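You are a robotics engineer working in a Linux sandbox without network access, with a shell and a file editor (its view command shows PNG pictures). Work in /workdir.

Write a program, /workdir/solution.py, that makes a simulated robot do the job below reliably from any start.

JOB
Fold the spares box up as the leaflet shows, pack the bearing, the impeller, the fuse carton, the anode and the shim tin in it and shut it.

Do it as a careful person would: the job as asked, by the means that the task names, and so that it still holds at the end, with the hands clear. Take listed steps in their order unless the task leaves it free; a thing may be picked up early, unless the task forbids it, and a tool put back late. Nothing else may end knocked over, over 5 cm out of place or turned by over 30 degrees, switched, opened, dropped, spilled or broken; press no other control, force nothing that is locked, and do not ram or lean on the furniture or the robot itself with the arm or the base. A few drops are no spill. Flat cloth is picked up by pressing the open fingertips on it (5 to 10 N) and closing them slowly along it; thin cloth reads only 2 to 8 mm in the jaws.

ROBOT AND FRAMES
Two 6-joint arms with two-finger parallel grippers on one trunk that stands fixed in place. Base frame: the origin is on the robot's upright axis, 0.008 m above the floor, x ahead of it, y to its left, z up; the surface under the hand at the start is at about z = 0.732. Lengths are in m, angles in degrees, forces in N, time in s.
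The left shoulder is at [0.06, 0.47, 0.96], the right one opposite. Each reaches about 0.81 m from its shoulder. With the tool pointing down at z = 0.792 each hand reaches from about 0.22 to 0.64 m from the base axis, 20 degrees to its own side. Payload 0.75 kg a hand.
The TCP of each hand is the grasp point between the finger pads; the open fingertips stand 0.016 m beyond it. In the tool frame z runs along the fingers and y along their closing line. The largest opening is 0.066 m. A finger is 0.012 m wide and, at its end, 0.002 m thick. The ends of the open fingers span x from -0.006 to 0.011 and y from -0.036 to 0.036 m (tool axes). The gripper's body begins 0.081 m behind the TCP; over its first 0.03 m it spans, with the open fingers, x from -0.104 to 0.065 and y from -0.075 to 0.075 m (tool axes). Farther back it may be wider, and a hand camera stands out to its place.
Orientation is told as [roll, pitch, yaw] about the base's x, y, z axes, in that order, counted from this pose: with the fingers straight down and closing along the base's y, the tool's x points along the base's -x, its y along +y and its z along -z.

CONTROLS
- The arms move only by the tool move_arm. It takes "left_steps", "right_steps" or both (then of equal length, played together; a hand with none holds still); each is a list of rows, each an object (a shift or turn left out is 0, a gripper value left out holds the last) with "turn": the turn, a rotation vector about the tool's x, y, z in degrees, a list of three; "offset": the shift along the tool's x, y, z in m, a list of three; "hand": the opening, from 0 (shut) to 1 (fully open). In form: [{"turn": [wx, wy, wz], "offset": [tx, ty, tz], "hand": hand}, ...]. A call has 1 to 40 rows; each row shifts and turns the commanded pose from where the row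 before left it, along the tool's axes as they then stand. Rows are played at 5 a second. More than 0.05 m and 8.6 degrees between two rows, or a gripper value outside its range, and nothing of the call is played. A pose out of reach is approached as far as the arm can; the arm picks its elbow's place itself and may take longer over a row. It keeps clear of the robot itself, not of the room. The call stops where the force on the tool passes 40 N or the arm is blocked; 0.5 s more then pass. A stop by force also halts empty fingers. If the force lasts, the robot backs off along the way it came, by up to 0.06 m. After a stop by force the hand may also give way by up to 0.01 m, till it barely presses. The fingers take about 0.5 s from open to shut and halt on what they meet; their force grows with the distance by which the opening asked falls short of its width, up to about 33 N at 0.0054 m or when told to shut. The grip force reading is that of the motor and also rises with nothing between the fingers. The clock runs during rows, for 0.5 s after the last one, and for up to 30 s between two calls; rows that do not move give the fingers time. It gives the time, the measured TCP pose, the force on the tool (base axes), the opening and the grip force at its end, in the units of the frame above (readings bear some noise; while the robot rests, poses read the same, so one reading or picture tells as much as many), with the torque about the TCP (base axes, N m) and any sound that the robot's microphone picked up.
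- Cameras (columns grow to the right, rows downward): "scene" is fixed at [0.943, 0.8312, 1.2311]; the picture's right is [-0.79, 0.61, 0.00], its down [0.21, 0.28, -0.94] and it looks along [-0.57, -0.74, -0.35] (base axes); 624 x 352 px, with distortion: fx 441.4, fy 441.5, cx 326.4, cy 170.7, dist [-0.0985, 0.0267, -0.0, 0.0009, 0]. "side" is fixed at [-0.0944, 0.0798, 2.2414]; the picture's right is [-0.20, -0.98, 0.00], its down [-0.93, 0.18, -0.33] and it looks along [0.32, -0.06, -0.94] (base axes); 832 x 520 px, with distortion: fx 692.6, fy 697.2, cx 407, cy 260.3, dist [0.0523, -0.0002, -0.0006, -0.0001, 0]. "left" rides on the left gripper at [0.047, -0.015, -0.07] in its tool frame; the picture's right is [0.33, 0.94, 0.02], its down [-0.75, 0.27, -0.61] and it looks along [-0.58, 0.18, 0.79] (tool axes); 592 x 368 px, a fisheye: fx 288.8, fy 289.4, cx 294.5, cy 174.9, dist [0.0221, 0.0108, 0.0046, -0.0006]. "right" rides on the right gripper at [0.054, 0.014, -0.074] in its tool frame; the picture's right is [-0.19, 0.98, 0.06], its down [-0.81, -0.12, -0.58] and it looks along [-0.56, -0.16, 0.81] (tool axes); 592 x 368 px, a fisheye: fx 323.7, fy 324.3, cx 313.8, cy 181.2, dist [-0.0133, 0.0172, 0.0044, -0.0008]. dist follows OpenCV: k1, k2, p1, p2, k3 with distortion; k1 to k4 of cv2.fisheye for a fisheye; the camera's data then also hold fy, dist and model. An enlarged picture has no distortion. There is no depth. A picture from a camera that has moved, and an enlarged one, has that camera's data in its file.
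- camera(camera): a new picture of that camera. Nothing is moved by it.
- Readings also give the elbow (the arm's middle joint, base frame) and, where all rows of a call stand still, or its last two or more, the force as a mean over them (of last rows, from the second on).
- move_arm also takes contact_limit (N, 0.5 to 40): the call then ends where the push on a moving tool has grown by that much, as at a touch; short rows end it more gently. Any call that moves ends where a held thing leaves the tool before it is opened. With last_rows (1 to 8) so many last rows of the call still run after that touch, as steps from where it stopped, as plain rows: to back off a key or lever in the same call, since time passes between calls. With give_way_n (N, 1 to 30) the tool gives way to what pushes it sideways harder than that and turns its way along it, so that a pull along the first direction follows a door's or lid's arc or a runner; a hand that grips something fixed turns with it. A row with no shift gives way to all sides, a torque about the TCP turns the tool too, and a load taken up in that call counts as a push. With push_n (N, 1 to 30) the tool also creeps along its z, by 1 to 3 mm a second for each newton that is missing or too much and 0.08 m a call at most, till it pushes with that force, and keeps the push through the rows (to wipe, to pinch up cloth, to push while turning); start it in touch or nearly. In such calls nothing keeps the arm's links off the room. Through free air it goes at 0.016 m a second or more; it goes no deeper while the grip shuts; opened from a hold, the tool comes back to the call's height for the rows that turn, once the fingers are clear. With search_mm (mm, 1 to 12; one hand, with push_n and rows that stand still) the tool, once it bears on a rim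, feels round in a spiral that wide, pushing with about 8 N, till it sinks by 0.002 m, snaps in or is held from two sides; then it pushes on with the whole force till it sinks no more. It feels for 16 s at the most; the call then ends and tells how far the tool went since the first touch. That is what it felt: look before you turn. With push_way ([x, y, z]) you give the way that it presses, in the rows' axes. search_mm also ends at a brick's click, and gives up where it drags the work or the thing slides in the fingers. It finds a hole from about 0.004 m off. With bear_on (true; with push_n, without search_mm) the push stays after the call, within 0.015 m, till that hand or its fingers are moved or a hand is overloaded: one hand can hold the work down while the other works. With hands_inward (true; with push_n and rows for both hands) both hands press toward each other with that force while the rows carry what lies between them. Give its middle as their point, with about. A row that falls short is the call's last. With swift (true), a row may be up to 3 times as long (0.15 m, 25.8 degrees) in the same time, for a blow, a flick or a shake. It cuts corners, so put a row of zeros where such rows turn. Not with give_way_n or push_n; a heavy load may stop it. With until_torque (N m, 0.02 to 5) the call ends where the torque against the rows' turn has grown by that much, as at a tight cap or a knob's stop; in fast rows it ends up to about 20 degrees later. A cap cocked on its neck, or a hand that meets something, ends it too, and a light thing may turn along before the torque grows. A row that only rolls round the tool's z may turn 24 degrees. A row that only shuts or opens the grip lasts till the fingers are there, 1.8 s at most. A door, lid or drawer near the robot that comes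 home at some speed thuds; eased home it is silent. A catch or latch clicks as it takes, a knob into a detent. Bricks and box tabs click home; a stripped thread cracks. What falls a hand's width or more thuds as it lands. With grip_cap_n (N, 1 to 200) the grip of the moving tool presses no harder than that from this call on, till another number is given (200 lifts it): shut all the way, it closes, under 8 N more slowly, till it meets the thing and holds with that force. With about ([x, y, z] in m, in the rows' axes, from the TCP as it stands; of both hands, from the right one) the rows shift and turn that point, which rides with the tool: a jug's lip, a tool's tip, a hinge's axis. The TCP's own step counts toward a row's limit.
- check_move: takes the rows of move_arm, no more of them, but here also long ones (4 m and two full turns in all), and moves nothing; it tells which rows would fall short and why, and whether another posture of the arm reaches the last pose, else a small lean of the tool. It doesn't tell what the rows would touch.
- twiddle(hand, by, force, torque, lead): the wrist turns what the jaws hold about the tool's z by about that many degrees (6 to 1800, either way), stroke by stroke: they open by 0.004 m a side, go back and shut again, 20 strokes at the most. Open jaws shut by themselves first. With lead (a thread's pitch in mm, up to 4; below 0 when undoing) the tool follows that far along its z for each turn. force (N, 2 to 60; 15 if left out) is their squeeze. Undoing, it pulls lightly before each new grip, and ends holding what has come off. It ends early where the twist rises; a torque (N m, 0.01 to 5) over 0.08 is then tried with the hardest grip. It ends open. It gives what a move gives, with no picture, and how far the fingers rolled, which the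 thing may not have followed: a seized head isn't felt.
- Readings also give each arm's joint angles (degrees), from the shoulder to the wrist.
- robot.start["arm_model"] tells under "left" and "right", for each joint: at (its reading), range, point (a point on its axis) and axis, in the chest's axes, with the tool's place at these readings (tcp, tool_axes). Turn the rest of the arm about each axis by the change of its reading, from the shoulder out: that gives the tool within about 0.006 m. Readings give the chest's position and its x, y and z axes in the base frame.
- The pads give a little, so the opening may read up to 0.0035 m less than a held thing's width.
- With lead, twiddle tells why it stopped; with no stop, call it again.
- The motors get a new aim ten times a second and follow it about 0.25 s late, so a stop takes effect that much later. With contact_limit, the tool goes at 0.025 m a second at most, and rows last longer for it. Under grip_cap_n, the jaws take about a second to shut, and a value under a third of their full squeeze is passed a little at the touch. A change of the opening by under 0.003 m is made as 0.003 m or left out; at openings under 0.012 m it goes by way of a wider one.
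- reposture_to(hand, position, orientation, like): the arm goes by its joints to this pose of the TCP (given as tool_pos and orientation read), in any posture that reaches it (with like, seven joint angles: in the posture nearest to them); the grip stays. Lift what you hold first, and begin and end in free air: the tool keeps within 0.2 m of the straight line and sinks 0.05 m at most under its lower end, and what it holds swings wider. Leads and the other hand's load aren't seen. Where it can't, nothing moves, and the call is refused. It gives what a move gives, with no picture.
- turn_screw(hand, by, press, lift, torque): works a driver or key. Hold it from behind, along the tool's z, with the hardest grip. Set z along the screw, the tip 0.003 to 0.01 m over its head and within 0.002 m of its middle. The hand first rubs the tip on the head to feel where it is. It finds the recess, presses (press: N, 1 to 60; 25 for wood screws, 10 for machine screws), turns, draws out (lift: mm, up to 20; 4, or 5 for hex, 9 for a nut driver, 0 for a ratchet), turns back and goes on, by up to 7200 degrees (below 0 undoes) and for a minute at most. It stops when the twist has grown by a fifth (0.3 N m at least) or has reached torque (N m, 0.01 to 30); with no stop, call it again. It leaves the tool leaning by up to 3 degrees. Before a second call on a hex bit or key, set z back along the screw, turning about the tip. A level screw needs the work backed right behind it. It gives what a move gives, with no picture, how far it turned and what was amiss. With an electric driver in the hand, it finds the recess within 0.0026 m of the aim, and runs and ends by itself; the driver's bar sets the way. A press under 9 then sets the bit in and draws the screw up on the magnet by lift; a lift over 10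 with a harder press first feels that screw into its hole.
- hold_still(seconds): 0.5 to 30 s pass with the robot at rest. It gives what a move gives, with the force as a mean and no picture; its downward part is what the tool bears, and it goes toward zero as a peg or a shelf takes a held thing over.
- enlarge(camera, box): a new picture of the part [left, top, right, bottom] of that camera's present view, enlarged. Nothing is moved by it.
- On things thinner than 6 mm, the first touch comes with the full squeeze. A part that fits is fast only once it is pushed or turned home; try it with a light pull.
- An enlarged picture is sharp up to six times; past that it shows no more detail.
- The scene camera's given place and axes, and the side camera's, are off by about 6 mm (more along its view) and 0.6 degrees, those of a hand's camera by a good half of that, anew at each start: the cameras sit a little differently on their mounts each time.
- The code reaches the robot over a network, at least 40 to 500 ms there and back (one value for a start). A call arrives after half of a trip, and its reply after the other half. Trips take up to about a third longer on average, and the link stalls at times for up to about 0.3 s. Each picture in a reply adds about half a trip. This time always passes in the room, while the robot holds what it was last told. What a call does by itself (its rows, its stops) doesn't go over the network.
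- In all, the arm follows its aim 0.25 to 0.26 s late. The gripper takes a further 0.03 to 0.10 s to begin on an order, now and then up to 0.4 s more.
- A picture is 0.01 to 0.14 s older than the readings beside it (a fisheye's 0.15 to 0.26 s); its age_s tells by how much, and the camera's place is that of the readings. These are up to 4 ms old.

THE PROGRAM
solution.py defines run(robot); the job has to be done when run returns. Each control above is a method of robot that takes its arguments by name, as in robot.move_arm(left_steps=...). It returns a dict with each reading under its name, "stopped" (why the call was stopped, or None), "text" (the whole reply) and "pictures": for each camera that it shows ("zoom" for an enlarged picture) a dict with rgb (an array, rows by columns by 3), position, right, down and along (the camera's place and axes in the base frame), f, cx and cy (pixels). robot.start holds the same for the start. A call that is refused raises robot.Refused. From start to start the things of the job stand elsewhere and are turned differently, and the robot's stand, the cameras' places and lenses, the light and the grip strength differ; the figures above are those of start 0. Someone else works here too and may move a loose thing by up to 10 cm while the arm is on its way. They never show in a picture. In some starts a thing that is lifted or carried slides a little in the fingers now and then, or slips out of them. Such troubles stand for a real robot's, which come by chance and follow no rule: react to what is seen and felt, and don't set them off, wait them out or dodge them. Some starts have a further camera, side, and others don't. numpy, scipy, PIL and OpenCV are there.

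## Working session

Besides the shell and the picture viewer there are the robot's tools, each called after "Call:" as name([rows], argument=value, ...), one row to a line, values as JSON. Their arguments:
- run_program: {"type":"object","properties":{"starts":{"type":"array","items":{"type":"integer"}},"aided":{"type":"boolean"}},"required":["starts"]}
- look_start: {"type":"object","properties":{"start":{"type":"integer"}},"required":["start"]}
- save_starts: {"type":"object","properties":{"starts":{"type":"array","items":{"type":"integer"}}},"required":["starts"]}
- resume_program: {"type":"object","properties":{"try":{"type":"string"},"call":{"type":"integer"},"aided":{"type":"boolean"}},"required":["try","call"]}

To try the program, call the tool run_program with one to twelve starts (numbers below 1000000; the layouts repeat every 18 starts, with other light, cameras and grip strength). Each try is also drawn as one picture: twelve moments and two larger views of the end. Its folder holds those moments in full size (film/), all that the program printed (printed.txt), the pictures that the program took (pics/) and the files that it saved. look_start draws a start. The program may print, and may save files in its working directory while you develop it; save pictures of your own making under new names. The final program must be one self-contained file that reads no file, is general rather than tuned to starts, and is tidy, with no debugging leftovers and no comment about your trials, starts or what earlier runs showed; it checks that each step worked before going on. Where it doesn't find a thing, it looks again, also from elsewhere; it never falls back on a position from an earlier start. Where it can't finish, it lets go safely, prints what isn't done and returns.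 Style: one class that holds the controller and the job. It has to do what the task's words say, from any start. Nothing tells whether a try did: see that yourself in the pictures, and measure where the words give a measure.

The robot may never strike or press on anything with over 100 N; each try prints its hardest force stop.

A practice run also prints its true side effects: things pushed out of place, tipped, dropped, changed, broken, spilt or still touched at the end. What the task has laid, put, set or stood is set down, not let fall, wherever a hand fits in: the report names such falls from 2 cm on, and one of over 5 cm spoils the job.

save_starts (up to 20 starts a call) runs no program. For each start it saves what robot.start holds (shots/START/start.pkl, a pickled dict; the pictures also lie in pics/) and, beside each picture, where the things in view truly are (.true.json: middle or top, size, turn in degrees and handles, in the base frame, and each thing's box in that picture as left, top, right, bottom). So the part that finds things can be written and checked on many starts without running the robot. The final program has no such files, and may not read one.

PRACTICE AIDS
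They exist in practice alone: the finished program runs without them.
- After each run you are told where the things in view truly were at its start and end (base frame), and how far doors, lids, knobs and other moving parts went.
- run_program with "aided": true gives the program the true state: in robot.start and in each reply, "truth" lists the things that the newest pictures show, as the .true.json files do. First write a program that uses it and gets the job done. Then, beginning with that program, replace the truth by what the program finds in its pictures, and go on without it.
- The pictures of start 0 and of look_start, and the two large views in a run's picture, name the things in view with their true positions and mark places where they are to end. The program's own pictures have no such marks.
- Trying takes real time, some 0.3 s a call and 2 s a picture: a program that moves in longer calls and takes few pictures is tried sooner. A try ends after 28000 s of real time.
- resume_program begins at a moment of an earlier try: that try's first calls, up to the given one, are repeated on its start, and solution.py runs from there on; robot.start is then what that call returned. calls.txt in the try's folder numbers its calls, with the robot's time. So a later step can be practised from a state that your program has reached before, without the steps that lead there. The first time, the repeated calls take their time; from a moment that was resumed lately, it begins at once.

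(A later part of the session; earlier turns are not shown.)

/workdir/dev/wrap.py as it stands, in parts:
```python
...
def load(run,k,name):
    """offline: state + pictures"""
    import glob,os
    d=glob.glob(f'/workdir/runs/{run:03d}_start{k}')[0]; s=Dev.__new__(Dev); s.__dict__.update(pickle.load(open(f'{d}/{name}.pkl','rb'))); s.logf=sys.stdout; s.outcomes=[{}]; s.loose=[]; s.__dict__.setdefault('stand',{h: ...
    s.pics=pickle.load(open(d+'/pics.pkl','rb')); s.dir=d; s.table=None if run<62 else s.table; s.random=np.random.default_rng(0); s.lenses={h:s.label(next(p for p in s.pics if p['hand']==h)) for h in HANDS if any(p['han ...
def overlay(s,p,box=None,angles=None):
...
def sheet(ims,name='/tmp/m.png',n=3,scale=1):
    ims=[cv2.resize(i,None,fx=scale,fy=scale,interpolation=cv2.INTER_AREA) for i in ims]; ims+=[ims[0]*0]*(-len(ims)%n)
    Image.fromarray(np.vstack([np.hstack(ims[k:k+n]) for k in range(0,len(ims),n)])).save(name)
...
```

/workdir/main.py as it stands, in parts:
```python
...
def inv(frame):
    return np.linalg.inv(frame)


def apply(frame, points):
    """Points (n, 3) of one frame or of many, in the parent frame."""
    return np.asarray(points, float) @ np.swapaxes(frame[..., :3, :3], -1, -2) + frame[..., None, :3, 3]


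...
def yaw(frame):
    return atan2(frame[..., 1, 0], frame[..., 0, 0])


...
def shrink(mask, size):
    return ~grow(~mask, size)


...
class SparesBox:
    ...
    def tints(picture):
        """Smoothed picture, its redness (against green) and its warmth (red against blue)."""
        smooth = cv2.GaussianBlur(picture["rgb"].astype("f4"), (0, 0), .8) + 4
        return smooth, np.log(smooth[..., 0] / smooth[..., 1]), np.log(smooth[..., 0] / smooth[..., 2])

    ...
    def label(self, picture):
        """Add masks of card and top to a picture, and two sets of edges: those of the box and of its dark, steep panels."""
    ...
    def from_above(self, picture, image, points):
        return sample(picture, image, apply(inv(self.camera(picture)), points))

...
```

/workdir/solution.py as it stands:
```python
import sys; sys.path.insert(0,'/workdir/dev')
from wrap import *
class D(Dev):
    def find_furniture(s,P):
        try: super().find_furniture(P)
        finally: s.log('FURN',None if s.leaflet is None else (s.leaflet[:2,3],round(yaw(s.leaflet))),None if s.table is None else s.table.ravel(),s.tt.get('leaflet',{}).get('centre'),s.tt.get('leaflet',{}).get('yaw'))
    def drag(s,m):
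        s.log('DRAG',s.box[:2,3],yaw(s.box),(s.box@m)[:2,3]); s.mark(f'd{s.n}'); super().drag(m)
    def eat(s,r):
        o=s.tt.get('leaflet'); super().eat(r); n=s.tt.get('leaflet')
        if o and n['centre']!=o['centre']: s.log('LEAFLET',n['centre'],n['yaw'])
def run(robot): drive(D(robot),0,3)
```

```bash
cd /workdir && cp solution.py dev/furn.py; cp solution_103.py solution.py; grep -v "survey/travel\|scout/\|view/travel\|DET\|anchor" runs/104_start332/log.txt | cut -c1-190 | head -75; sed -n 1,172p src/b_motion.py
```

```text
FURN (array([ 455., -410.]), -11) [-355. -245.  195.  515.] [0.541, -0.5, 0.882] -101.0
38 l park/travel [  5 784 254] w66 N0 P-1  @4,-1,-1,-0
39 l park/travel [ -2 801 259] w66 N0 P4  @4,-1,-1,-0
61 r park/travel [ 47   2 256] w66 N0 P5  @2,-1,-2,0
FURN (array([ 458., -404.]), -12) [-355. -605.  195.  500.] [0.541, -0.5, 0.882] -101.0
SEEK True 6 ['impeller', 'fuse carton', 'anode', 'bearing', 'shim tin']
LEAFLET [0.747, -0.475, 0.882] 79.0
77 r approach/travel [269  60 212] w66 N0 P1  @3,-1,-1,0
78 r approach/travel [108 382  87] w66 N0 P1  @3,-1,-1,0
80 r transfer/approach [104 379  31] w66 N0 P7  @3,-1,-1,0
82 r transfer/pick_and_place [104 381   5] w66 N0 P7  @3,-1,-1,0
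83 r transfer/pick_and_place [103 380   1] w66 N0 P5  @3,-1,-1,0
84 r pick_and_place/grip [104 380  -1] w51 N8 P1  @3,-1,-1,0
85 r transfer/pick_and_place [107 383  35] w51 N8 P1  @3,-1,-1,0
LEAFLET [0.541, -0.5, 0.882] -101.0
86 r pick_and_place/travel [ 76  -7 266] w51 N8 P8  @3,-1,-1,0
LEAFLET [0.772, -0.476, 0.882] 85.0
87 r pick_and_place/travel [ 294 -370   77] w51 N8 P1  @3,-1,-1,0
LEAFLET [0.792, -0.473, 0.882] 90.0
88 r transfer/pick_and_place [ 292 -370    4] w51 N8 P6  @3,-1,-1,0
LEAFLET [0.793, -0.473, 0.882] 90.0
89 r pick_and_place/grip [ 292 -370    2] w60 N0 P4  @3,-1,-1,0
90 r transfer/pick_and_place [ 294 -369   69] w60 N0 P2  @3,-1,-1,0
DRAG [ 250.9 -399.5] -4.161219962210596 [369.4 -42.8]
MARK d90 90 t=270 real=232
91 r hold/travel [ 47  10 250] w66 N0 P-11  @3,-1,-1,0
92 r hold/travel [ 9 98 77] w66 N0 P11  @3,-1,-1,0
93 r drag/hold [11 97  5] w66 N0 P-4  @3,-1,-1,0
94 r hold/press [10 97  2] w66 N0 P1  @3,-1,-1,0
95 r hold/press [10 97  1] w66 N0 P7  @3,-1,-1,0
96 r drag/drag [ 59 281   0] w66 N0 P8  @63,158,-1,9
97 r drag/drag [106 463  -1] w66 N0 P5  @116,308,-1,16
98 r drag/drag [107 467   0] w66 N0 P7  @118,312,-1,16
99 r drag/rise [ 15 108  78] w66 N0 P1  @25,-52,-1,16
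105 LOOK q0.89 8s [0 0 0] 
LEAFLET [0.594, -0.526, 0.882] -88.0
FURN (array([ 488., -410.]), 2) [-310. -275.  195.  505.] [0.594, -0.526, 0.882] -88.0
146 l park/travel [ 19 502 255] w66 N0 P2  @3,-3,-3,0
147 l park/travel [ 18 503 255] w66 N0 P5  @3,-3,-3,0
170 r park/travel [-150 -282  257] w66 N0 P11  @2,-2,-4,0
FURN (array([ 488., -410.]), 1) [-407.2 -595.   195.   495. ] [0.594, -0.526, 0.882] -88.0
179 r park/travel [-146 -279  256] w66 N0 P2  @3,-2,-2,0
182 l park/travel [ 16 503 259] w66 N0 P3  @3,-2,-2,0
188 r park/travel [-146 -281  259] w66 N0 P9  @3,-2,-2,0
191 l park/travel [ 15 502 258] w66 N0 P7  @3,-2,-2,0
LEAFLET [0.793, -0.473, 0.882] 90.0
LEAFLET [0.594, -0.526, 0.882] -88.0
SEEK True 16 ['fuse carton', 'bearing', 'anode', 'impeller', 'shim tin']
MARK s0 207 t=674 real=558
LEAFLET [0.613, -0.474, 0.882] -94.0
208 r lift_edge/travel [ 141 -173  118] w66 N0 P-2  @3,-2,-2,0
209 r lift_edge/travel [117 -54  62] w66 N0 P-0  @3,-2,-2,0
210 r prise/lift_edge [113 -55  -1] w66 N0 P-3  @3,-2,-2,0
211 r lift_edge/press [114 -55  -1] w65 N0 P22  @3,-2,-2,0
212 r lift_edge/press [115 -55  -2] w64 N0 P26  @3,-2,-2,0
OFF 25
213 r prise/lift_edge [115 -55  -2] w64 N0 P24  @3,-2,-2,0
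OFF 19
214 r prise/lift_edge [115 -55  -2] w64 N0 P22  @3,-2,-2,0
215 r prise/lift_edge [115 -55  -2] w62 N10 P22  @3,-2,-2,0
216 r lift_edge/grip [115 -55  -2] w62 N10 P22  @3,-2,-2,0
217 r prise/lift_edge [104 -55  14] w46 N0 P22  @5,-2,-2,0
218 r lift_edge/grip [102 -56  16] w51 N0 P1  @3,-3,-2,0
219 r prise/lift_edge [117 -59   2] w64 N0 P4  @5,-6,-2,0
220 r lift_edge/rise [120 -58  75] w64 N0 P-6  @5,-6,-2,0
227 LOOK q0.94 0s [-1  1  0] fs0/0
228 r lift_edge/travel [117 -59  59] w64 N0 P-4  @3,-2,-2,0
229 r prise/lift_edge [114 -59  -1] w64 N0 P-7  @3,-2,-2,0
230 r lift_edge/press [115 -59  -1] w64 N0 P19  @3,-2,-2,0
231 r lift_edge/press [115 -59  -2] w64 N0 P28  @3,-2,-2,0
OFF 20
232 r prise/lift_edge [115 -59  -2] w64 N0 P25  @3,-2,-2,0
OFF 19
233 r prise/lift_edge [115 -59  -2] w64 N0 P23  @3,-2,-2,0
234 r prise/lift_edge [116 -59  -2] w58 N10 P25  @3,-2,-2,0
class SparesBox:
    """The controller and the job. A step that goes wrong raises RuntimeError."""

    def __init__(self, robot):
        self.robot, self.reply = robot, robot.start
        self.aim, self.sent = {}, {}  # joint angles meant, and joint angles commanded for them
        self.way = {hand: np.zeros(6) for hand in HANDS}  # the way each joint moved last
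        self.trim = {hand: 0 for hand in HANDS}  # extra shoulder command of a pressing hand
        self.adrift = set(HANDS)  # hands whose commanded pose is known only roughly
        self.zero = {hand: np.zeros(6) for hand in HANDS}  # true joint angles less their readings
        self.mount = {hand: np.eye(4) for hand in HANDS}  # true place of each camera in its given one
        self.stand = {hand: np.eye(4) for hand in HANDS}  # takes each arm from its given place to its true one
        self.lenses, self.colours = {}, {}  # a sample picture of each camera, and the tints it sees
        self.random = np.random.default_rng(0)
        self.busy = None  # a hand that has to stay where it is, though it neither grips nor presses
        self.box, self.leaflet, self.table, self.spares = None, None, None, {}
        self.shapes, self.upset = {}, set()  # how each spare lies, and those that may have tumbled
        self.packed, self.load = {}, None  # places of spares in the box's frame, and the spare in the jaws
        self.angles, self.loose = dict.fromkeys(PANELS, 0.), []  # fold angles, and the panels that the step may move
        self.surveyed, self.clicked = False, False  # whether the blank has been found, and the tabs have been heard
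        self.outcomes = [{}]  # changes of the angles that the arms have to allow for

    # ------------------------------------------------------------ moving

    def call(self, name, **arguments):
        reply = getattr(self.robot, name)(**arguments)
        if "left_tool_pos" in reply:
            self.reply = reply
        self.clicked |= "click" in reply["text"]
        return reply

    def opening(self, hand):
        return 1000 * self.reply[hand + "_opening"]

    def read_pose(self, hand):
        roll, pitch, heading = self.reply[hand + "_orientation"]
        place = 1000 * np.array(self.reply[hand + "_tool_pos"])
        return at(*place) @ rz(heading) @ ry(pitch) @ rx(roll) @ ry(180) @ TCP_TO_HAND

    def true_joints(self, hand):
        return joints(hand, self.read_pose(hand)) + self.zero[hand]

    def postures(self, hand, poses):
        """Joint angles for poses of the base frame."""
        return joints(hand, inv(self.stand[hand]) @ poses)

    def reached(self, hand):
        return inv(self.box) @ self.stand[hand] @ forward(hand, self.true_joints(hand))

    def aimed(self, hand):
        return inv(self.box) @ self.stand[hand] @ forward(hand, self.aim[hand])

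    def command(self, hand, q):
        return q - self.zero[hand] - lag(hand, q, self.way[hand]) + [0, self.trim[hand], 0, 0, 0, 0]

    def anchor(self, hand, q):
        """Give the arm an absolute command in free air, since rows only tell changes."""
        tcp = forward(hand, q) @ inv(TCP_TO_HAND)
        orientation = Rotation.from_matrix((tcp @ ry(180))[:3, :3]).as_euler("xyz", degrees=True)
        self.call("reposture_to", hand=hand, position=(tcp[:3, 3] / 1000).tolist(), orientation=orientation.tolist(),
                  like=np.insert(q * JOINT_SIGN[hand], 2, 0).tolist())
        self.sent[hand], self.way[hand] = q, np.zeros(6)
        self.aim[hand] = q + self.zero[hand] + lag(hand, q, self.way[hand])
        self.adrift.discard(hand)

    def rows_to(self, hand, command, opening):
        whole = to_vector(inv(forward(hand, self.sent[hand])) @ forward(hand, command))
        count = 1 + int(max(norm(whole[:3]) / 45, norm(whole[3:]) / 8))
        tcps = forward(hand, np.linspace(self.sent[hand], command, count + 1)) @ inv(TCP_TO_HAND)
        self.sent[hand] = command
        grip = {} if opening is None else {"hand": float(np.clip(opening / JAWS, 0, 1))}
        return [{"offset": (v[:3] / 1000).tolist(), "turn": v[3:].tolist(), **grip}
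                for v in to_vector(inv(tcps[:-1]) @ tcps[1:])]

    def play(self, hand, path, openings=None, **options):
        """Move through joint angles, a row each, with commands that allow for the joints' lag."""
        waiting = []
        for q, opening in zip(path, np.broadcast_to(openings, len(path))):
            change = q - self.aim[hand]
            way = np.where(np.abs(change) > .01, np.sign(change), self.way[hand])
            if self.trim[hand]:
                way[1] = 1
            reverses = way[1] != self.way[hand][1] and abs(change[1]) > .17
            self.way[hand] = way
            if reverses:
                waiting.append((self.command(hand, self.aim[hand]), opening))
            waiting.append((self.command(hand, q), opening))
            self.aim[hand] = q
        while waiting:
            rows, owners = [], []
            for index, (command, opening) in enumerate(waiting):
                if len(rows) > 34:
                    break
                rows += self.rows_to(hand, command, opening)
                owners += [index] * (len(rows) - len(owners))
            reply = self.call("move_arm", **{hand + "_steps": rows}, **options)
            stopped = reply["stopped"] or "out of reach" in reply["text"] and f"the {hand} hand does not reach"
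            if not stopped:
                waiting = waiting[owners[-1] + 1:]
                continue
            # A stop resets the commands of both hands to where they are.
            for each in HANDS:
                self.sent[each] = joints(each, self.read_pose(each))
                self.adrift.add(each)
            if self.load or "left the tool" not in stopped:
                self.aim[hand], self.trim[hand] = self.true_joints(hand), 0
                raise RuntimeError(stopped)
            self.play(OTHER[hand], [self.aim[OTHER[hand]]])
            row = next((int(word) for word in stopped.split() if word.isdigit()), 1)
            waiting = waiting[owners[min(max(row, 1), len(owners)) - 1]:]

    def can_follow(self, hand, path):
        return self.joint_room(hand, path).min() > UTMOST and np.abs(np.diff([self.aim[hand], *path], axis=0)).max() < 60

    def go(self, hand, poses, openings=None, step=12, **options):
        """Move in straight lines through poses of the box frame; a list of openings goes with the poses."""
        poses = np.reshape(poses, (-1, 4, 4))
        last, path, marks = self.aimed(hand), [], [0]
        for pose in poses:
            change = to_vector(inv(last) @ pose)
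            count = int(max(1, np.ceil(norm(change[:3]) / step - .01), np.ceil(norm(change[3:]) / 6.5)))
            path += [last @ from_vector(change * (i + 1) / count) for i in range(count)]
            marks.append(len(path))
            last = pose
        if np.ndim(openings):
            openings = np.interp(np.arange(len(path)) + 1, marks, np.r_[self.opening(hand), openings])
        path = self.postures(hand, self.box @ np.array(path))
        require(self.can_follow(hand, path), f"the {hand} hand does not reach")
        self.play(hand, path, openings, **options)

    def grip(self, hand, opening, force=200):
        self.play(hand, [self.aim[hand]], opening, grip_cap_n=force)
        return self.opening(hand)

    def give(self, hand):
        """Degrees by which the shoulder yields to a newton under the fingertips."""
        return norm((forward(hand, self.aim[hand])[:3, 3] - SHOULDER[hand])[:2]) / SHOULDER_STIFFNESS

    def deflection(self, hand):
        """How far each joint is from where it would rest in free air."""
        return joints(hand, self.read_pose(hand)) - self.sent[hand] - lag(hand, self.aim[hand], self.way[hand])

    def set_press(self, hand, force):
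        """Press down by the shoulder alone from the next move on; a lower Cartesian aim would drag the card."""
        self.trim[hand] = force * self.give(hand) + .3 if force else 0

    def press(self, hand, force):
        self.set_press(hand, force)
        for _ in range(4):
            self.play(hand, [self.aim[hand]])
            missing = force * self.give(hand) + self.deflection(hand)[1]
            if missing < .17:
                return
            self.trim[hand] += 1.15 * missing
        raise RuntimeError(f"the {hand} hand finds nothing to press on")

    def rise(self, hand, height, opening=None):
        """Lift the hand to that height: straight up, or else by the shoulder alone."""
        self.set_press(hand, 0)
        lift = height - self.aimed(hand)[2, 3]
        if lift > 8:
            lifts = np.linspace(0, lift, 2 + int(lift / 20))[1:]
            path = self.postures(hand, self.box @ at(z=lifts) @ self.aimed(hand))
            if not self.can_follow(hand, path):
                path = self.aim[hand] - np.outer(lifts, [0, .1, 0, 0, 0, 0])
            self.play(hand, path, opening)

    # ------------------------------------------------------------ planning

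    def joint_room(self, hand, q):
        read = q - self.zero[hand]
        return np.minimum(3 * np.minimum(read - JOINT_LOW, JOINT_HIGH - read).min(-1), read[..., 2] - JOINT_LOW[2])
```

```bash
cd /workdir && sed -n 218,252p src/b_motion.py; sed -n 113,192p src/a_head.py
```

```text
        path = paths[merits.argmax()]
        if free and self.gap_to_other(hand, *balls(hand, self.postures(hand, self.box @ path), JAWS)).min() < 45:
            self.park(other)
        return path

    def choose_hand(self, paths):
        hand = max(HANDS[::-1], key=lambda each: self.merits(each, paths, self.box).max())
        return hand, self.choose(hand, paths)

    def travel(self, hand, pose, opening=JAWS):
        """Go to a pose of the box frame by the shortest route through free air; an opening of None keeps the grip."""
        self.set_press(hand, 0)
        start, end = self.box @ self.aimed(hand), self.box @ pose
        require(self.joint_room(hand, self.postures(hand, end)) > UTMOST, f"the {hand} hand does not reach")
        routes = []
        for lift in (0, 25, 55, 95, 145, 200):
            high_start, high_end = (at(z=max(start[2, 3], end[2, 3]) + lift - each[2, 3]) @ each for each in (start, end))
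            for via in ([high_start], [high_end], [high_start, high_end], [high_start, HOME[hand], high_end]):
                stops = self.postures(hand, np.array([start, *via, end]))
                path = np.vstack([np.linspace(a, b, 1 + int(np.ceil(norm((b - a) * [2, 2, 1.5, 1, 1, 1]) / 7)))[1:]
                                  for a, b in zip(stops, stops[1:])] + [stops[-1:]])
                margin = self.room(hand, path, max(opening or 0, self.opening(hand)), alone=False, off_box=True,
                                   loaded=opening is None)
                margin = np.minimum(margin, forward(hand, path)[:, 2, 3] - self.box[2, 3] - 15)
                routes.append((len(path) + (np.maximum(22 - margin, 0) ** 2).sum() / 10, path))
        if hand in self.adrift or np.abs(self.deflection(hand) / [.5, 1.3, .9, 1, 1, 1]).max() > 1:
            with suppress(self.robot.Refused):
                self.anchor(hand, self.sent[hand])
        self.play(hand, min(routes, key=lambda route: route[0])[1], opening)

    def park(self, hand):
        if norm(forward(hand, self.aim[hand])[:3, 3] - HOME[hand][:3, 3]) > 30:
            self.travel(hand, inv(self.box) @ HOME[hand])

# ---------------------------------------------------------------- the arms

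SHOULDER = {LEFT: (60, 470, 960), RIGHT: (60, -470, 960)}
UPPER_ARM, FOREARM, WRIST_TO_TCP = (59.55, 0, 300), 300, 199.74
JOINT_SIGN = {LEFT: np.array([-1, 1, 1, -1, 1, -1]), RIGHT: np.ones(6)}
# The lower bounds of elbow and wrist keep the arm off its singular postures.
JOINT_LOW, JOINT_HIGH = np.array([-170, -100, 24, -170, 12, -170]), np.array([170, 64, 162, 170, 123, 170])
UTMOST = -22  # margin to those bounds beyond which a pose is not even tried
TCP_TO_HAND = at(4, 0, 16) @ ry(180)
JAWS = 66
SHOULDER_STIFFNESS = 5200  # N mm a degree
PLATE = np.array([[-400, -700, 0], [170, 700, 833]])  # the robot's own mounting plate
TURRET = 112, 1050  # radius and top of what each arm stands on
HOME = {LEFT: at(300, 400, 1010), RIGHT: at(300, -400, 1010)}
# Balls (x, y, z, radius) round one finger, and round the rest of the hand.
FINGER_BALLS = np.array([(0, 1, 4, 4), (2, 5, 18, 8), (4, 10, 35, 12), (7, 14, 60, 17)])
HAND_BALLS = np.array([(x, y, 101, 9) for x in (-7, 15) for y in (-66, 66)]
                      + [(4, y, 111, 20) for y in (-55, -28, 0, 28, 55)]
                      + [(4, 0, 141, 33), (4, 0, 181, 30), (86, 0, 121, 32), (49, 0, 131, 22)])
FOREARM_BALLS = np.array([(0, 0, z, 33) for z in range(FOREARM, 0, -50)])
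LOAD_BALLS = np.array([(x, y, 5, 14) for x in (-16, 16) for y in (-16, 16)])
TIP_CORNERS = [(-3.5, 34.7 * g, 0) for g in SIDES]  # the corners of the open fingers that stand out in their pictures
FINGER_HULL = np.array([(-5, -1, -1), (6, -1, -1), (-5, 2, -1), (6, 2, -1), (-12, 3, 50), (-12, 25, 50),
                        (24, 3, 50), (24, 25, 50), (-20, 4, 72), (-20, 28, 72), (28, 4, 72), (28, 28, 72)])


def links(hand, q):
    """Frames of the elbow, the wrist and the hand for joint angles (..., 6)."""
    q = np.moveaxis(q, -1, 0)
    elbow = at(*SHOULDER[hand]) @ rz(q[0]) @ ry(q[1]) @ at(*UPPER_ARM) @ ry(q[2])
    wrist = elbow @ at(z=FOREARM) @ rz(q[3])
    return elbow, wrist, wrist @ ry(q[4]) @ rz(q[5]) @ at(z=WRIST_TO_TCP) @ TCP_TO_HAND


def forward(hand, q):
    return links(hand, q)[2]


def joints(hand, pose):
    """Joint angles for hand poses; out of reach, the elbow's goes on below its range."""
    flange = pose @ inv(at(z=WRIST_TO_TCP) @ TCP_TO_HAND)
    x, y, z = np.moveaxis(flange[..., :3, 3] - SHOULDER[hand], -1, 0)
    upper, crank = np.hypot(UPPER_ARM[0], UPPER_ARM[2]), atan2(UPPER_ARM[0], UPPER_ARM[2])
    c = (x * x + y * y + z * z - upper ** 2 - FOREARM ** 2) / (2 * upper * FOREARM)
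    bend = np.degrees(np.arccos(np.clip(c, -1, 1)))
    waist = atan2(y, x)
    shoulder = atan2(np.hypot(x, y), z) - atan2(FOREARM * sin(bend), upper + FOREARM * cos(bend)) - crank
    m = ry(-shoulder - bend - crank) @ rz(-waist) @ flange
    return np.stack([waist, shoulder, bend + crank - 60 * np.maximum(c - 1, 0),
                     atan2(m[..., 1, 2], m[..., 0, 2]), np.degrees(np.arccos(np.clip(m[..., 2, 2], -1, 1))),
                     atan2(m[..., 2, 1], -m[..., 2, 0])], -1)


def lag(hand, q, way):
    """How far gravity and friction leave each joint from its command, after it has moved that way."""
    elbow, wrist, pose = links(hand, q)
    outward = np.array([cos(q[0]), sin(q[0]), 0]) / 1000
    e, w, g = elbow[:3, 3], wrist[:3, 3], apply(pose, [(24, 0, 113)])[0]
    masses = [(.545, e), (.73, e + .625 * (w - e)), (.705, g)]
    at_shoulder, at_elbow = (9.81 * sum(m * (p - o) @ outward for m, p in masses) for o in (SHOULDER[hand], e))
    at_wrist = np.cross(g - w, [0, 0, -.0069])
    middle = [0, .35 + .152 * at_shoulder, .09 * at_elbow,
              1.3 * wrist[:3, 2] @ at_wrist, .4 * wrist[:3, 1] @ at_wrist, 0]
    return middle - way * [.16, .64 + .074 * at_shoulder, .33 + .06 * at_elbow, .22, .3, .22]


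def balls(hand, q, opening, loaded=False):
    """Centres and radii of balls round the fingers (the first eight), the hand, the forearm and a held spare."""
    elbow, _, pose = links(hand, q)
    finger = FINGER_BALLS + [0, opening / 2, 0, 0]
    lens = [(-52, 15 if hand == RIGHT else -15, 102, 22)]
    groups = [(pose, np.vstack([finger, finger * [1, -1, 1, 1], HAND_BALLS, lens])), (elbow, FOREARM_BALLS)]
    if loaded:
        groups.append((at(*np.moveaxis(pose[..., :3, 3], -1, 0)), LOAD_BALLS))
    return (np.concatenate([apply(frame, group[:, :3]) for frame, group in groups], -2),
            np.concatenate([group[:, 3] for _, group in groups]))


# ---------------------------------------------------------------- the blank
```

```bash
cd /workdir && cat > /tmp/v.py <<'E'
import sys,glob; sys.path.insert(0,'/workdir/dev')
from wrap import *
for f in sorted(glob.glob('runs/0[89]*/s0.pkl'))[-60:]:
    d=pickle.load(open(f,'rb')); t=d['tt'].get('leaflet')
    if t: print(f[5:-7],apply(inv(d['leaflet']),[1000*np.array(t['centre'])])[0,:2].round(),round(t['yaw']-yaw(d['leaflet'])),d['table'].ravel().round(),end=' | ' if hash(f)%2 else '\n')
print(t)
s=load(104,332,'d90'); P=[p for p in s.pics if p['n']<90 and p['hand']=='right']
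print([p['n'] for p in P])
sheet([overlay(s,p) for p in P[:4]+P[-8:-3]],n=3,scale=.7)
E
python3 /tmp/v.py
```

```text
083_start114 [102.   6.] -90 [-345. -510.  190.  655.] | 083_start126 [104. -20.] -89 [-355. -555.  194.  640.]
083_start144 [105.   8.] -89 [-365. -515.  190.  605.] | 083_start54 [107. -20.] -89 [-345. -550.  190.  585.] | 083_start57 [98.  2.] -90 [-350. -525.  195.  585.]
083_start85 [99. -7.] -90 [-340. -540.  190.  580.] | 085_start100 [103.  -2.] -90 [-350. -545.  190.  580.]
085_start104 [100.   9.] -90 [-355. -530.  190.  585.]
085_start111 [98.  2.] -90 [-350. -535.  195.  590.]
085_start139 [100.  -9.] -90 [-350. -540.  195.  575.] | 085_start145 [93.  9.] -89 [-355. -532.  195.  585.] | 085_start54 [104. -20.] -89 [-350. -545.  190.  580.]
085_start56 [102.   8.] -90 [-345. -490.  195.  665.] | 085_start57 [97.  8.] -90 [-345. -520.  195.  595.] | 093_start126 [304.  89.] 94 [-350. -545.  190.  650.] | 093_start301 [100.  -5.] -91 [-350. -535.  190.  580.] | 093_start36 [101.   9.] -89 [-369. -510.  190.  615.]
093_start37 [93.  9.] -89 [-350. -535.  190.  585.] | 093_start53 [96. -8.] -90 [-335. -555.  195.  575.]
094_start37 [93.  9.] -89 [-350. -535.  190.  585.] | 094_start38 [102.   4.] -90 [-345. -495.  195.  605.]
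094_start51 [95. -3.] -90 [-360. -540.  195.  585.]
094_start53 [95. -6.] -91 [-340. -550.  195.  580.] | {'name': 'leaflet', 'centre': [0.607, 0.132, 0.863], 'size': [0.42, 0.193, 0.265], 'yaw': -58.0, 'tilt': 0, 'foot_top_z': [0.731, 0.996]}
[12, 14, 16, 18, 41, 43, 45, 47, 49, 53, 56, 58, 60, 64, 66, 68, 71, 73, 76, 79, 81]
```

View /tmp/m.png

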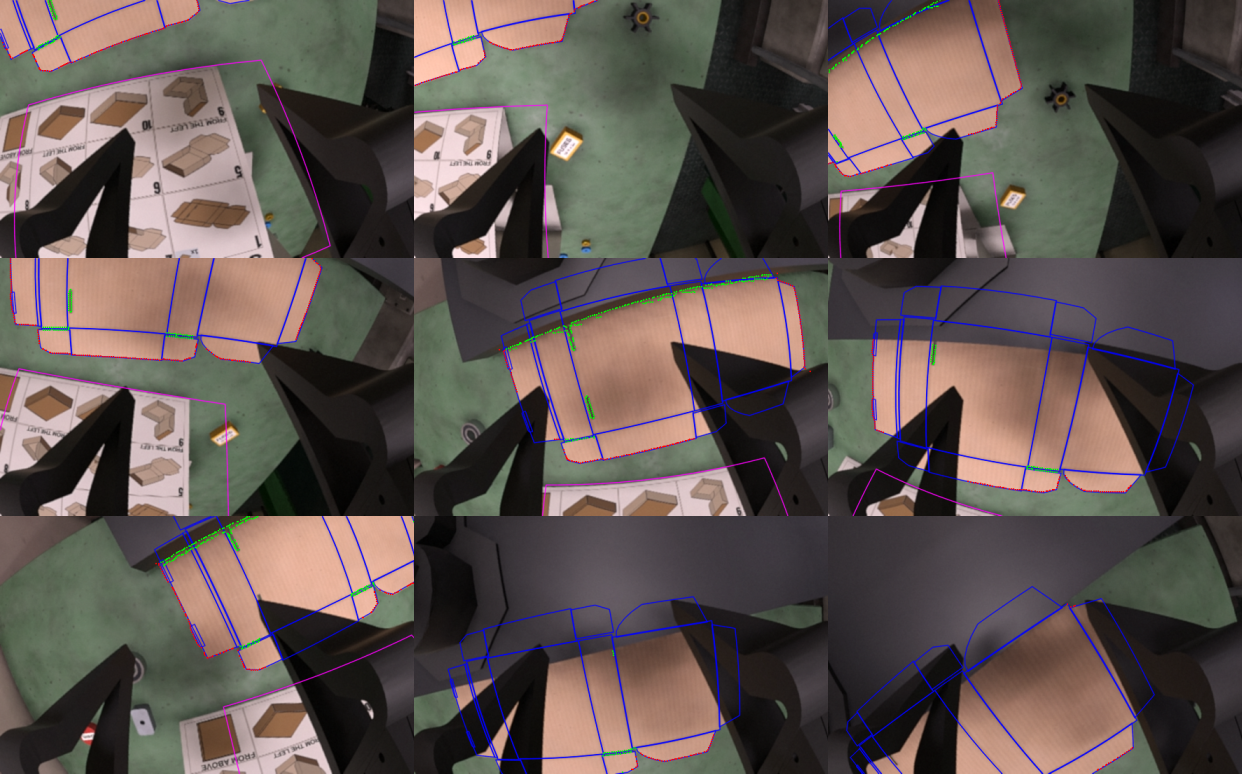

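```bash
cd /workdir && cat > /tmp/v.py <<'E'
import sys,glob; sys.path.insert(0,'/workdir/dev')
from wrap import *
ims=[]
for name,lo,hi in(('d90',0,61),('s0',105,170)):
  s=load(104,332,name); P=[s.label(p) for p in s.pics if lo<p['n']<hi]
  pts=apply(s.leaflet,np.stack(np.broadcast_arrays(np.arange(150,-400,-3)[:,None],np.arange(700,-700,-3),0),-1))
  for h in HANDS:
    pictures=[p for p in P if p['hand']==h]; papers=[]
    for p in pictures:
        blue = s.tints(p)[0][..., 2]
        papers.append(p["clear"] & ~p["top"] & ~p["card"] & (blue > 1.2 * np.median(blue[p["top"]])))
    hidden = sum(s.from_above(p, paper, pts) for p, paper in zip(pictures, papers))
    bare = sum(s.from_above(p, shrink(p["top"], 3), pts) for p in pictures)
    seen = sum(s.from_above(p, p["clear"], pts) for p in pictures)
    ims.append(np.clip(np.dstack([hidden,bare,seen-hidden-bare]).clip(0)**.5*100,0,255).astype('u1'))
sheet(ims,n=2,scale=1.3)
E
python3 /tmp/v.py; ls runs/*/pics.pkl | wc -l; ls runs/*/pics.pkl | tr '\n' ' ' | sed 's#runs/##g; s#/pics.pkl##g' | tail -c 1200
```

```text
37
052_start0 052_start14 052_start3 052_start8 053_start9 056_start9 057_start9 058_start9 059_start9 060_start3 061_start1 061_start10 061_start11 061_start12 061_start2 061_start4 061_start5 061_start6 061_start7 062_start0 062_start14 062_start2 062_start5 062_start6 066_start15 071_start18 076_start54 083_start57 084_start114 087_start56 088_start56 089_start56 091_start56 097_start38 098_start37 102_start37 104_start332 
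```

View /tmp/m.png

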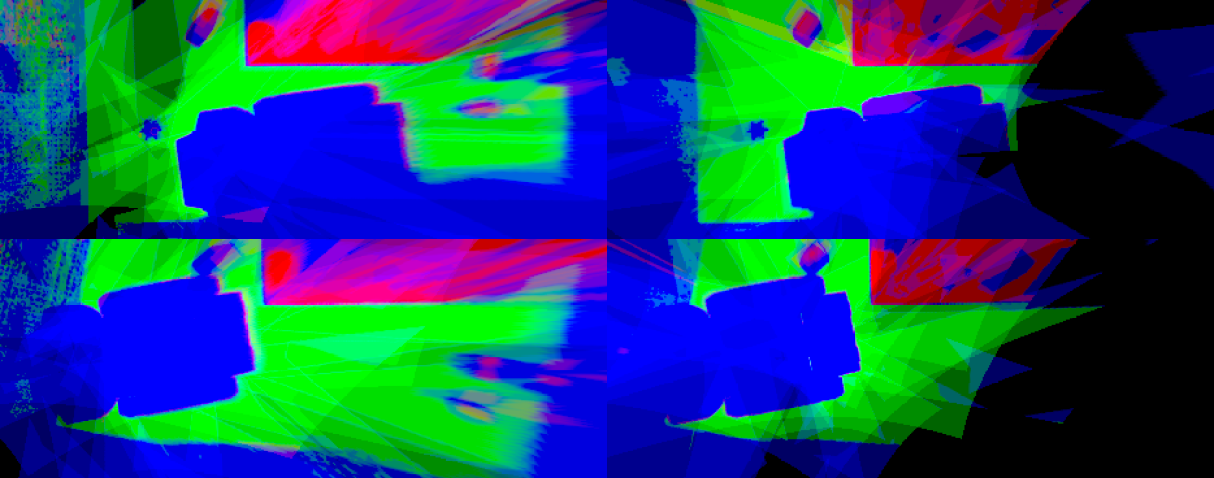

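```bash
cd /workdir && sed -n 175,386p src/e_job.py; sed -n 190,228p src/a_strokes.py
```

```text
        """How far toward a panel's edge, from the middle between the fingertips, the hand bears on what is under it."""
        along = (self.box @ CREASE[panel])[:3, 1]
        return -1000 * along @ self.reply[hand + "_wrist_torque"] / force

    def lift_edge(self, hand, panel, upright, limits):
        """One straddle; first the hand rolls a step toward its inner fingertip for each limit that the load lies beyond."""
        poses, openings = straddle_stroke(panel, upright, -3.8)
        self.travel(hand, poses[0])
        self.go(hand, poses[1:3], step=15)
        self.press(hand, 26)
        for roll, limit in zip((-3.1, -2.4, -1.7), limits):
            if self.load_offset(hand, panel, 26) < limit:
                break
            poses, openings = straddle_stroke(panel, upright, roll)
            self.go(hand, poses[2])
        self.go(hand, poses[3], openings[3], grip_cap_n=12)
        caught = self.grip(hand, openings[3], 12) > 55
        if caught:
            self.go(hand, poses[4:-5], openings[4:-5])
        self.set_press(hand, 4)
        self.grip(hand, self.opening(hand) + 6, 12)
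        if caught:
            self.go(hand, poses[-5:], openings[-5:])
        self.rise(hand, 75, JAWS)

    def prise(self, panel, least):
        """Lift a flat panel far enough that its edge stays off the top."""
        self.let_go()
        for limits in 2 * [(0, 18), (0, 0), (0,), (0, 18, 18)]:
            if self.angles[panel] > least:
                return
            hand, path = self.choose_hand(straddle(panel))
            try:
                self.lift_edge(hand, panel, path[0], limits)
            except RuntimeError as trouble:
                self.report(trouble)
                self.let_go()
            self.look(hand, {panel: 14})
        require(self.angles[panel] > least, f"the {panel} does not come off the top")

    def fold_side(self, g):
        side = SIDES[g] + " side"
        if self.angles[side] > 68:
            return
        self.begin(side, SIDES[g] + " front ear", SIDES[g] + " back ear")
        self.prise(side, 7)
        sweeps = {hand: side_sweep(g, end, self.angles[side]) for hand, end in ENDS.items()}
        hand = max(ENDS, key=lambda each: self.merits(each, sweeps[each], self.box).max())
        self.hold(OTHER[hand], side_pin(g, -ENDS[hand]))
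        path = self.choose(hand, sweeps[hand])
        self.travel(hand, path[0])
        path = self.feel_height(hand, path, 0)
        self.go(hand, path[:-6], step=8, grip_cap_n=200)
        with suppress(RuntimeError):  # the ears may stop the last of the stroke
            self.go(hand, path[-6:-4], step=5)
            self.call("hold_still", seconds=1)
        self.go(hand, path[-4:])
        self.let_go()
        self.look(hand, {side: 75, SIDES[g] + " front ear": -8, SIDES[g] + " back ear": -8})
        require(self.angles[side] > 66, f"the {side} has not stayed up")

    def fold_ear(self, g, hand):
        side, ear, end = SIDES[g] + " side", SIDES[g] + (" back ear" if hand == LEFT else " front ear"), ENDS[hand]
        self.begin(ear, side)
        self.hold(OTHER[hand], PINS[OTHER[hand]])
        if self.angles[ear] < 55:
            path = self.choose(hand, ear_sweep(g, end, self.angles[ear]))
            self.travel(hand, path[0])
            self.go(hand, path[1:])
            self.angles[ear] = 65
        path, openings = self.choose(hand, ear_pinch(g, end, self.angles[side]), 45), EAR_PINCH[:, 3]
        self.travel(hand, path[0], openings[0])
        self.go(hand, path[1:], openings[1:], step=15, grip_cap_n=200)
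        doubled = 4.5 < self.grip(hand, 0) < 11
        self.grip(hand, 14)
        self.go(hand, [*path[-2:1:-1], at(0, -20 * end) @ path[0]], [*openings[-2:1:-1], openings[0]], step=15)
        self.look(hand, {ear: 92, side: self.angles[side]})
        require(doubled, f"the {ear} was not pressed flat")

    def raise_front_wall(self):
        if self.angles["front wall"] > 28:
            return
        self.begin("front wall", "wall top")
        self.prise("wall top", 9)
        self.hold(LEFT, PINS[LEFT])
        path = self.choose(RIGHT, wall_lift(), 40)
        self.travel(RIGHT, path[0], 40)
        self.go(RIGHT, self.feel_height(RIGHT, path, 0), step=9, grip_cap_n=200)
        self.let_go()
        self.angles["wall top"] = max(self.angles["wall top"], 17)
        self.look(RIGHT, {"front wall": 40})
        require(self.angles["front wall"] > 28, "the front wall has not stayed up")

    def roll_front_wall(self):
        self.begin("inner wall", "front wall", "wall top", "far side", "near side")
        path = self.choose(LEFT, side_grip())
        self.travel(LEFT, path[0])
        self.go(LEFT, path[1:])
        self.take_sheet()
        self.press(LEFT, 9)
        path = self.choose(RIGHT, roll_over(self.angles["front wall"], self.angles["wall top"] + self.angles["inner wall"]))
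        openings = ROLL_OVER[:, 6] - ROLL_OVER[:, 7]
        self.travel(RIGHT, path[0])
        for rows, force in ((slice(1, 7), 200), (slice(7, 11), 12), (slice(11, 17), 200)):
            self.go(RIGHT, path[rows], openings[rows], step=6, grip_cap_n=force)
        latched = any(self.latch_tabs(path[17:], openings[17:]) for _ in range(7))
        self.angles.update({"front wall": 52, "wall top": 57, "inner wall": 44})
        self.go(RIGHT, path[15], JAWS, grip_cap_n=200)
        self.let_go()
        require(latched, "the inner wall has not stayed down")
        self.angles.update(FRONT_FOLDED)
        self.look(RIGHT, {})

    def latch_tabs(self, path, openings):
        """Pinch the double wall and rock it; tells whether it then stays shut."""
        for rows in (slice(0, 2), slice(2, 3), slice(3, None)):
            self.go(RIGHT, path[rows], openings[rows], step=6, grip_cap_n=200)
        require(self.grip(RIGHT, 0) > 6.3, "the inner wall has not come along")
        self.rock_wall(path[-1])
        return 6 < self.grip(RIGHT, 0, 5) < 13

    def rock_wall(self, on):
        """Rock the double wall in a light grip, so that the tabs drop into their slots."""
        self.grip(RIGHT, 0, 7)
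        self.go(RIGHT, at(0, -78, 10) @ rx([-7, 5, -7, 0]) @ at(0, 78, -14) @ on)
        self.grip(RIGHT, 30)

    def seat_tabs(self):
        self.let_go()
        self.hold(RIGHT, at(z=49) @ holding((0,), (-75,), (0, -12), (-90, 90)), 28)
        height = self.reached(RIGHT)[2, 3]
        self.rise(RIGHT, 110)
        self.look(RIGHT, {})
        require(41 < height < 55, "the front wall was not pressed home")

    def lock_front_wall(self):
        if not self.clicked or self.angles["inner wall"] < 80:
            self.roll_front_wall()
        for _ in range(3):
            self.seat_tabs()
            if self.clicked:
                return
            self.rock_wall(self.take_wall())
        raise RuntimeError("the tabs have not clicked home")

    def raise_back_wall(self):
        if self.angles["back wall"] > 20:
            return
        self.begin("back wall", "lid", "flap")
        self.let_go()
        path = self.choose(LEFT, lid_lift(), 30)
        self.travel(LEFT, path[0])
        on = self.take_wall(tipped(20))
        self.go(RIGHT, tipped(20) @ on)
        try:
            self.go(LEFT, path[1:3], step=20)
            self.take_sheet()
            self.go(RIGHT, tipped(8) @ on)
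            self.go(LEFT, path[3])
        finally:
            self.go(RIGHT, on)
        self.grip(RIGHT, 30)
        self.hold(RIGHT, holding((0,), (35,), (-25, -35), (-90, -70)), 25)
        self.go(LEFT, path[4:9], step=20)
        try:
            self.go(LEFT, path[9], step=20, contact_limit=18)
        except RuntimeError:  # the ears have stopped the wall early, which also ends the other hand's press
            self.press(RIGHT, 25)
        self.go(LEFT, path[10:-1], step=20)
        self.grip(LEFT, 40)
        self.go(LEFT, path[-1], step=20)
        self.rise(RIGHT, 75)
        self.look(LEFT, {"back wall": 34, "lid": 0, "flap": -9})
        require(self.angles["back wall"] > 20, "the back wall has not stayed up")

    def open_lid(self):
        return lid_frame(self.angles["back wall"], self.angles["lid"])

    def look_at_lid(self, expected):
        self.look(LEFT, {**expected, **{name: self.angles[name] for name in ("back wall", "lid")}})

    def fold_wing(self, g):
        wing = SIDES[g] + " wing"
        self.begin(wing, "back wall", "lid")
        if self.angles[wing] < 25:
            self.hold(RIGHT, BACK_PIN, 27)
            path = self.choose(LEFT, wing_lift(g, self.open_lid(), self.angles[wing]), 20)
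            self.travel(LEFT, path[0], 45)
            self.go(LEFT, path[1], step=20)
            self.take_sheet()
            self.go(LEFT, path[2:-1])
            self.grip(LEFT, 22)
            self.go(LEFT, path[-1], step=20)
            self.look_at_lid({wing: 40})
        self.hold(RIGHT, BACK_PIN, 27)
        path, openings = self.choose(LEFT, wing_pinch(g, self.open_lid()), 30), WING_PINCH[:, 3]
        self.travel(LEFT, path[0], openings[0])
        self.go(LEFT, path[1], step=20)
        self.go(LEFT, path[2:], openings[2:], step=6, grip_cap_n=200)
        doubled = self.grip(LEFT, 0) > 3.2
        self.grip(LEFT, 16)
        self.go(LEFT, at(*21 * self.open_lid()[:3, 2]) @ path[-1], [JAWS], step=5)
        self.go(LEFT, path[0] @ inv(path[1]) @ self.aimed(LEFT), step=20)
        self.look_at_lid({wing: 94})
        require(doubled and self.angles[wing] > 86, f"the {wing} has not stayed in")

    def fold_flap(self):
        self.begin("flap", "back wall", "lid")
        self.hold(RIGHT, BACK_PIN, 27)
        path = self.choose(LEFT, flap_fold(self.angles["back wall"], self.angles["lid"], self.angles["flap"]), 20)
        self.travel(LEFT, path[0], 45)
        self.go(LEFT, path[1], step=20)


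def flap_tuck():
    """With a fingertip on either side of the flap's crease, the jaws bend it in and take it down behind the front wall.

    The openings are given as well.
    """
    slope, angle, lever, give = FLAP_TUCK.T
    crease = at(0, give) @ lid_frame(88, 92 - slope) @ at(0, 283.8)
    upper, lower = (crease @ at(0, -20, -1.5))[:, :3, 3], (crease @ rx(angle) @ at(0, lever, -1.5))[:, :3, 3]
    openings, lean = norm(upper - lower), -atan2(*(upper - lower).T[:0:-1])
    return variants(lambda heading: tool(*upper.T, 0, lean, heading, openings / 2 * cos(heading)), (0, 180)), openings


def stages():
    """For each panel in turn, the strokes that fold it: each as the jaws' opening and the variants for either hand."""
    needs, lid = {}, lid_frame(30, 2)
    for g, name in SIDES.items():
        needs[name + " side"] = [(JAWS, dict.fromkeys(HANDS, straddle(name + " side"))),
                                 (JAWS, {hand: side_sweep(g, end) for hand, end in ENDS.items()}),
                                 *[(JAWS, {hand: side_pin(g, end)}) for hand, end in ENDS.items()]]
    needs["near side"].append((JAWS, dict.fromkeys(HANDS, side_grip((20, -20, 35, -35), (45, 0)))))
    for hand, ear in ((RIGHT, " front ear"), (LEFT, " back ear")):
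        pin = JAWS, {OTHER[hand]: PINS[OTHER[hand]]}
        for g, name in SIDES.items():
            needs[name + ear] = [(JAWS, {hand: ear_sweep(g, ENDS[hand])}), (45, {hand: ear_pinch(g, ENDS[hand])}), pin]
        if hand == RIGHT:
            needs["front wall"] = [(JAWS, {RIGHT: straddle("wall top")}), (40, {RIGHT: wall_lift()}), pin]
            needs["inner wall"] = [(JAWS, {RIGHT: roll_over()}), (JAWS, {LEFT: side_grip()})]
    needs["back wall"] = [(30, {LEFT: lid_lift()}), (30, {RIGHT: wall_grip()})]
    for g, name in SIDES.items():
        needs[name + " wing"] = [(20, {LEFT: wing_lift(g, lid)}), (30, {LEFT: wing_pinch(g, lid)}), (JAWS, {RIGHT: BACK_PIN})]
    needs["flap"] = [(20, {LEFT: flap_fold(30, 2, 0)}), (JAWS, {RIGHT: BACK_PIN})]
    needs["lid"] = [(30, {LEFT: lid_push()}), (45, {RIGHT: flap_tuck()[0]}), (JAWS, {RIGHT: BACKSTOP}),
                    *[(50, {hand: variants(lambda x, heading: tool(0, 0, [8, 70], x, 22 * end, heading), (0, -12), (90, -90))})
                      for hand, end in ENDS.items()]]
    return needs
```

Call:
save_starts(starts=[350,368,386,404,422,440,458,476,494,512,342,360,378,396,414,432,450,468,486,504])

```text
shots/350: start.pkl, pics/000_scene.true.json, pics/000_right.true.json, pics/000_left.true.json, pics/000_side.true.json
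shots/368: start.pkl, pics/000_scene.true.json, pics/000_right.true.json, pics/000_left.true.json, pics/000_side.true.json
shots/386: start.pkl, pics/000_scene.true.json, pics/000_right.true.json, pics/000_left.true.json, pics/000_side.true.json
shots/404: start.pkl, pics/000_scene.true.json, pics/000_right.true.json, pics/000_left.true.json, pics/000_side.true.json
shots/422: start.pkl, pics/000_scene.true.json, pics/000_right.true.json, pics/000_left.true.json, pics/000_side.true.json
shots/440: start.pkl, pics/000_scene.true.json, pics/000_right.true.json, pics/000_left.true.json, pics/000_side.true.json
shots/458: start.pkl, pics/000_scene.true.json, pics/000_right.true.json, pics/000_left.true.json, pics/000_side.true.json
shots/476: start.pkl, pics/000_scene.true.json, pics/000_right.true.json, pics/000_left.true.json, pics/000_side.true.json
shots/494: start.pkl, pics/000_scene.true.json, pics/000_right.true.json, pics/000_left.true.json, pics/000_side.true.json
shots/512: start.pkl, pics/000_scene.true.json, pics/000_right.true.json, pics/000_left.true.json, pics/000_side.true.json
shots/342: start.pkl, pics/000_scene.true.json, pics/000_right.true.json, pics/000_left.true.json, pics/000_side.true.json
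shots/360: start.pkl, pics/000_scene.true.json, pics/000_right.true.json, pics/000_left.true.json, pics/000_side.true.json
shots/378: start.pkl, pics/000_scene.true.json, pics/000_right.true.json, pics/000_left.true.json, pics/000_side.true.json
shots/396: start.pkl, pics/000_scene.true.json, pics/000_right.true.json, pics/000_left.true.json, pics/000_side.true.json
shots/414: start.pkl, pics/000_scene.true.json, pics/000_right.true.json, pics/000_left.true.json, pics/000_side.true.json
shots/432: start.pkl, pics/000_scene.true.json, pics/000_right.true.json, pics/000_left.true.json, pics/000_side.true.json
shots/450: start.pkl, pics/000_scene.true.json, pics/000_right.true.json, pics/000_left.true.json, pics/000_side.true.json
shots/468: start.pkl, pics/000_scene.true.json, pics/000_right.true.json, pics/000_left.true.json, pics/000_side.true.json
shots/486: start.pkl, pics/000_scene.true.json, pics/000_right.true.json, pics/000_left.true.json, pics/000_side.true.json
shots/504: start.pkl, pics/000_scene.true.json, pics/000_right.true.json, pics/000_left.true.json, pics/000_side.true.json
```

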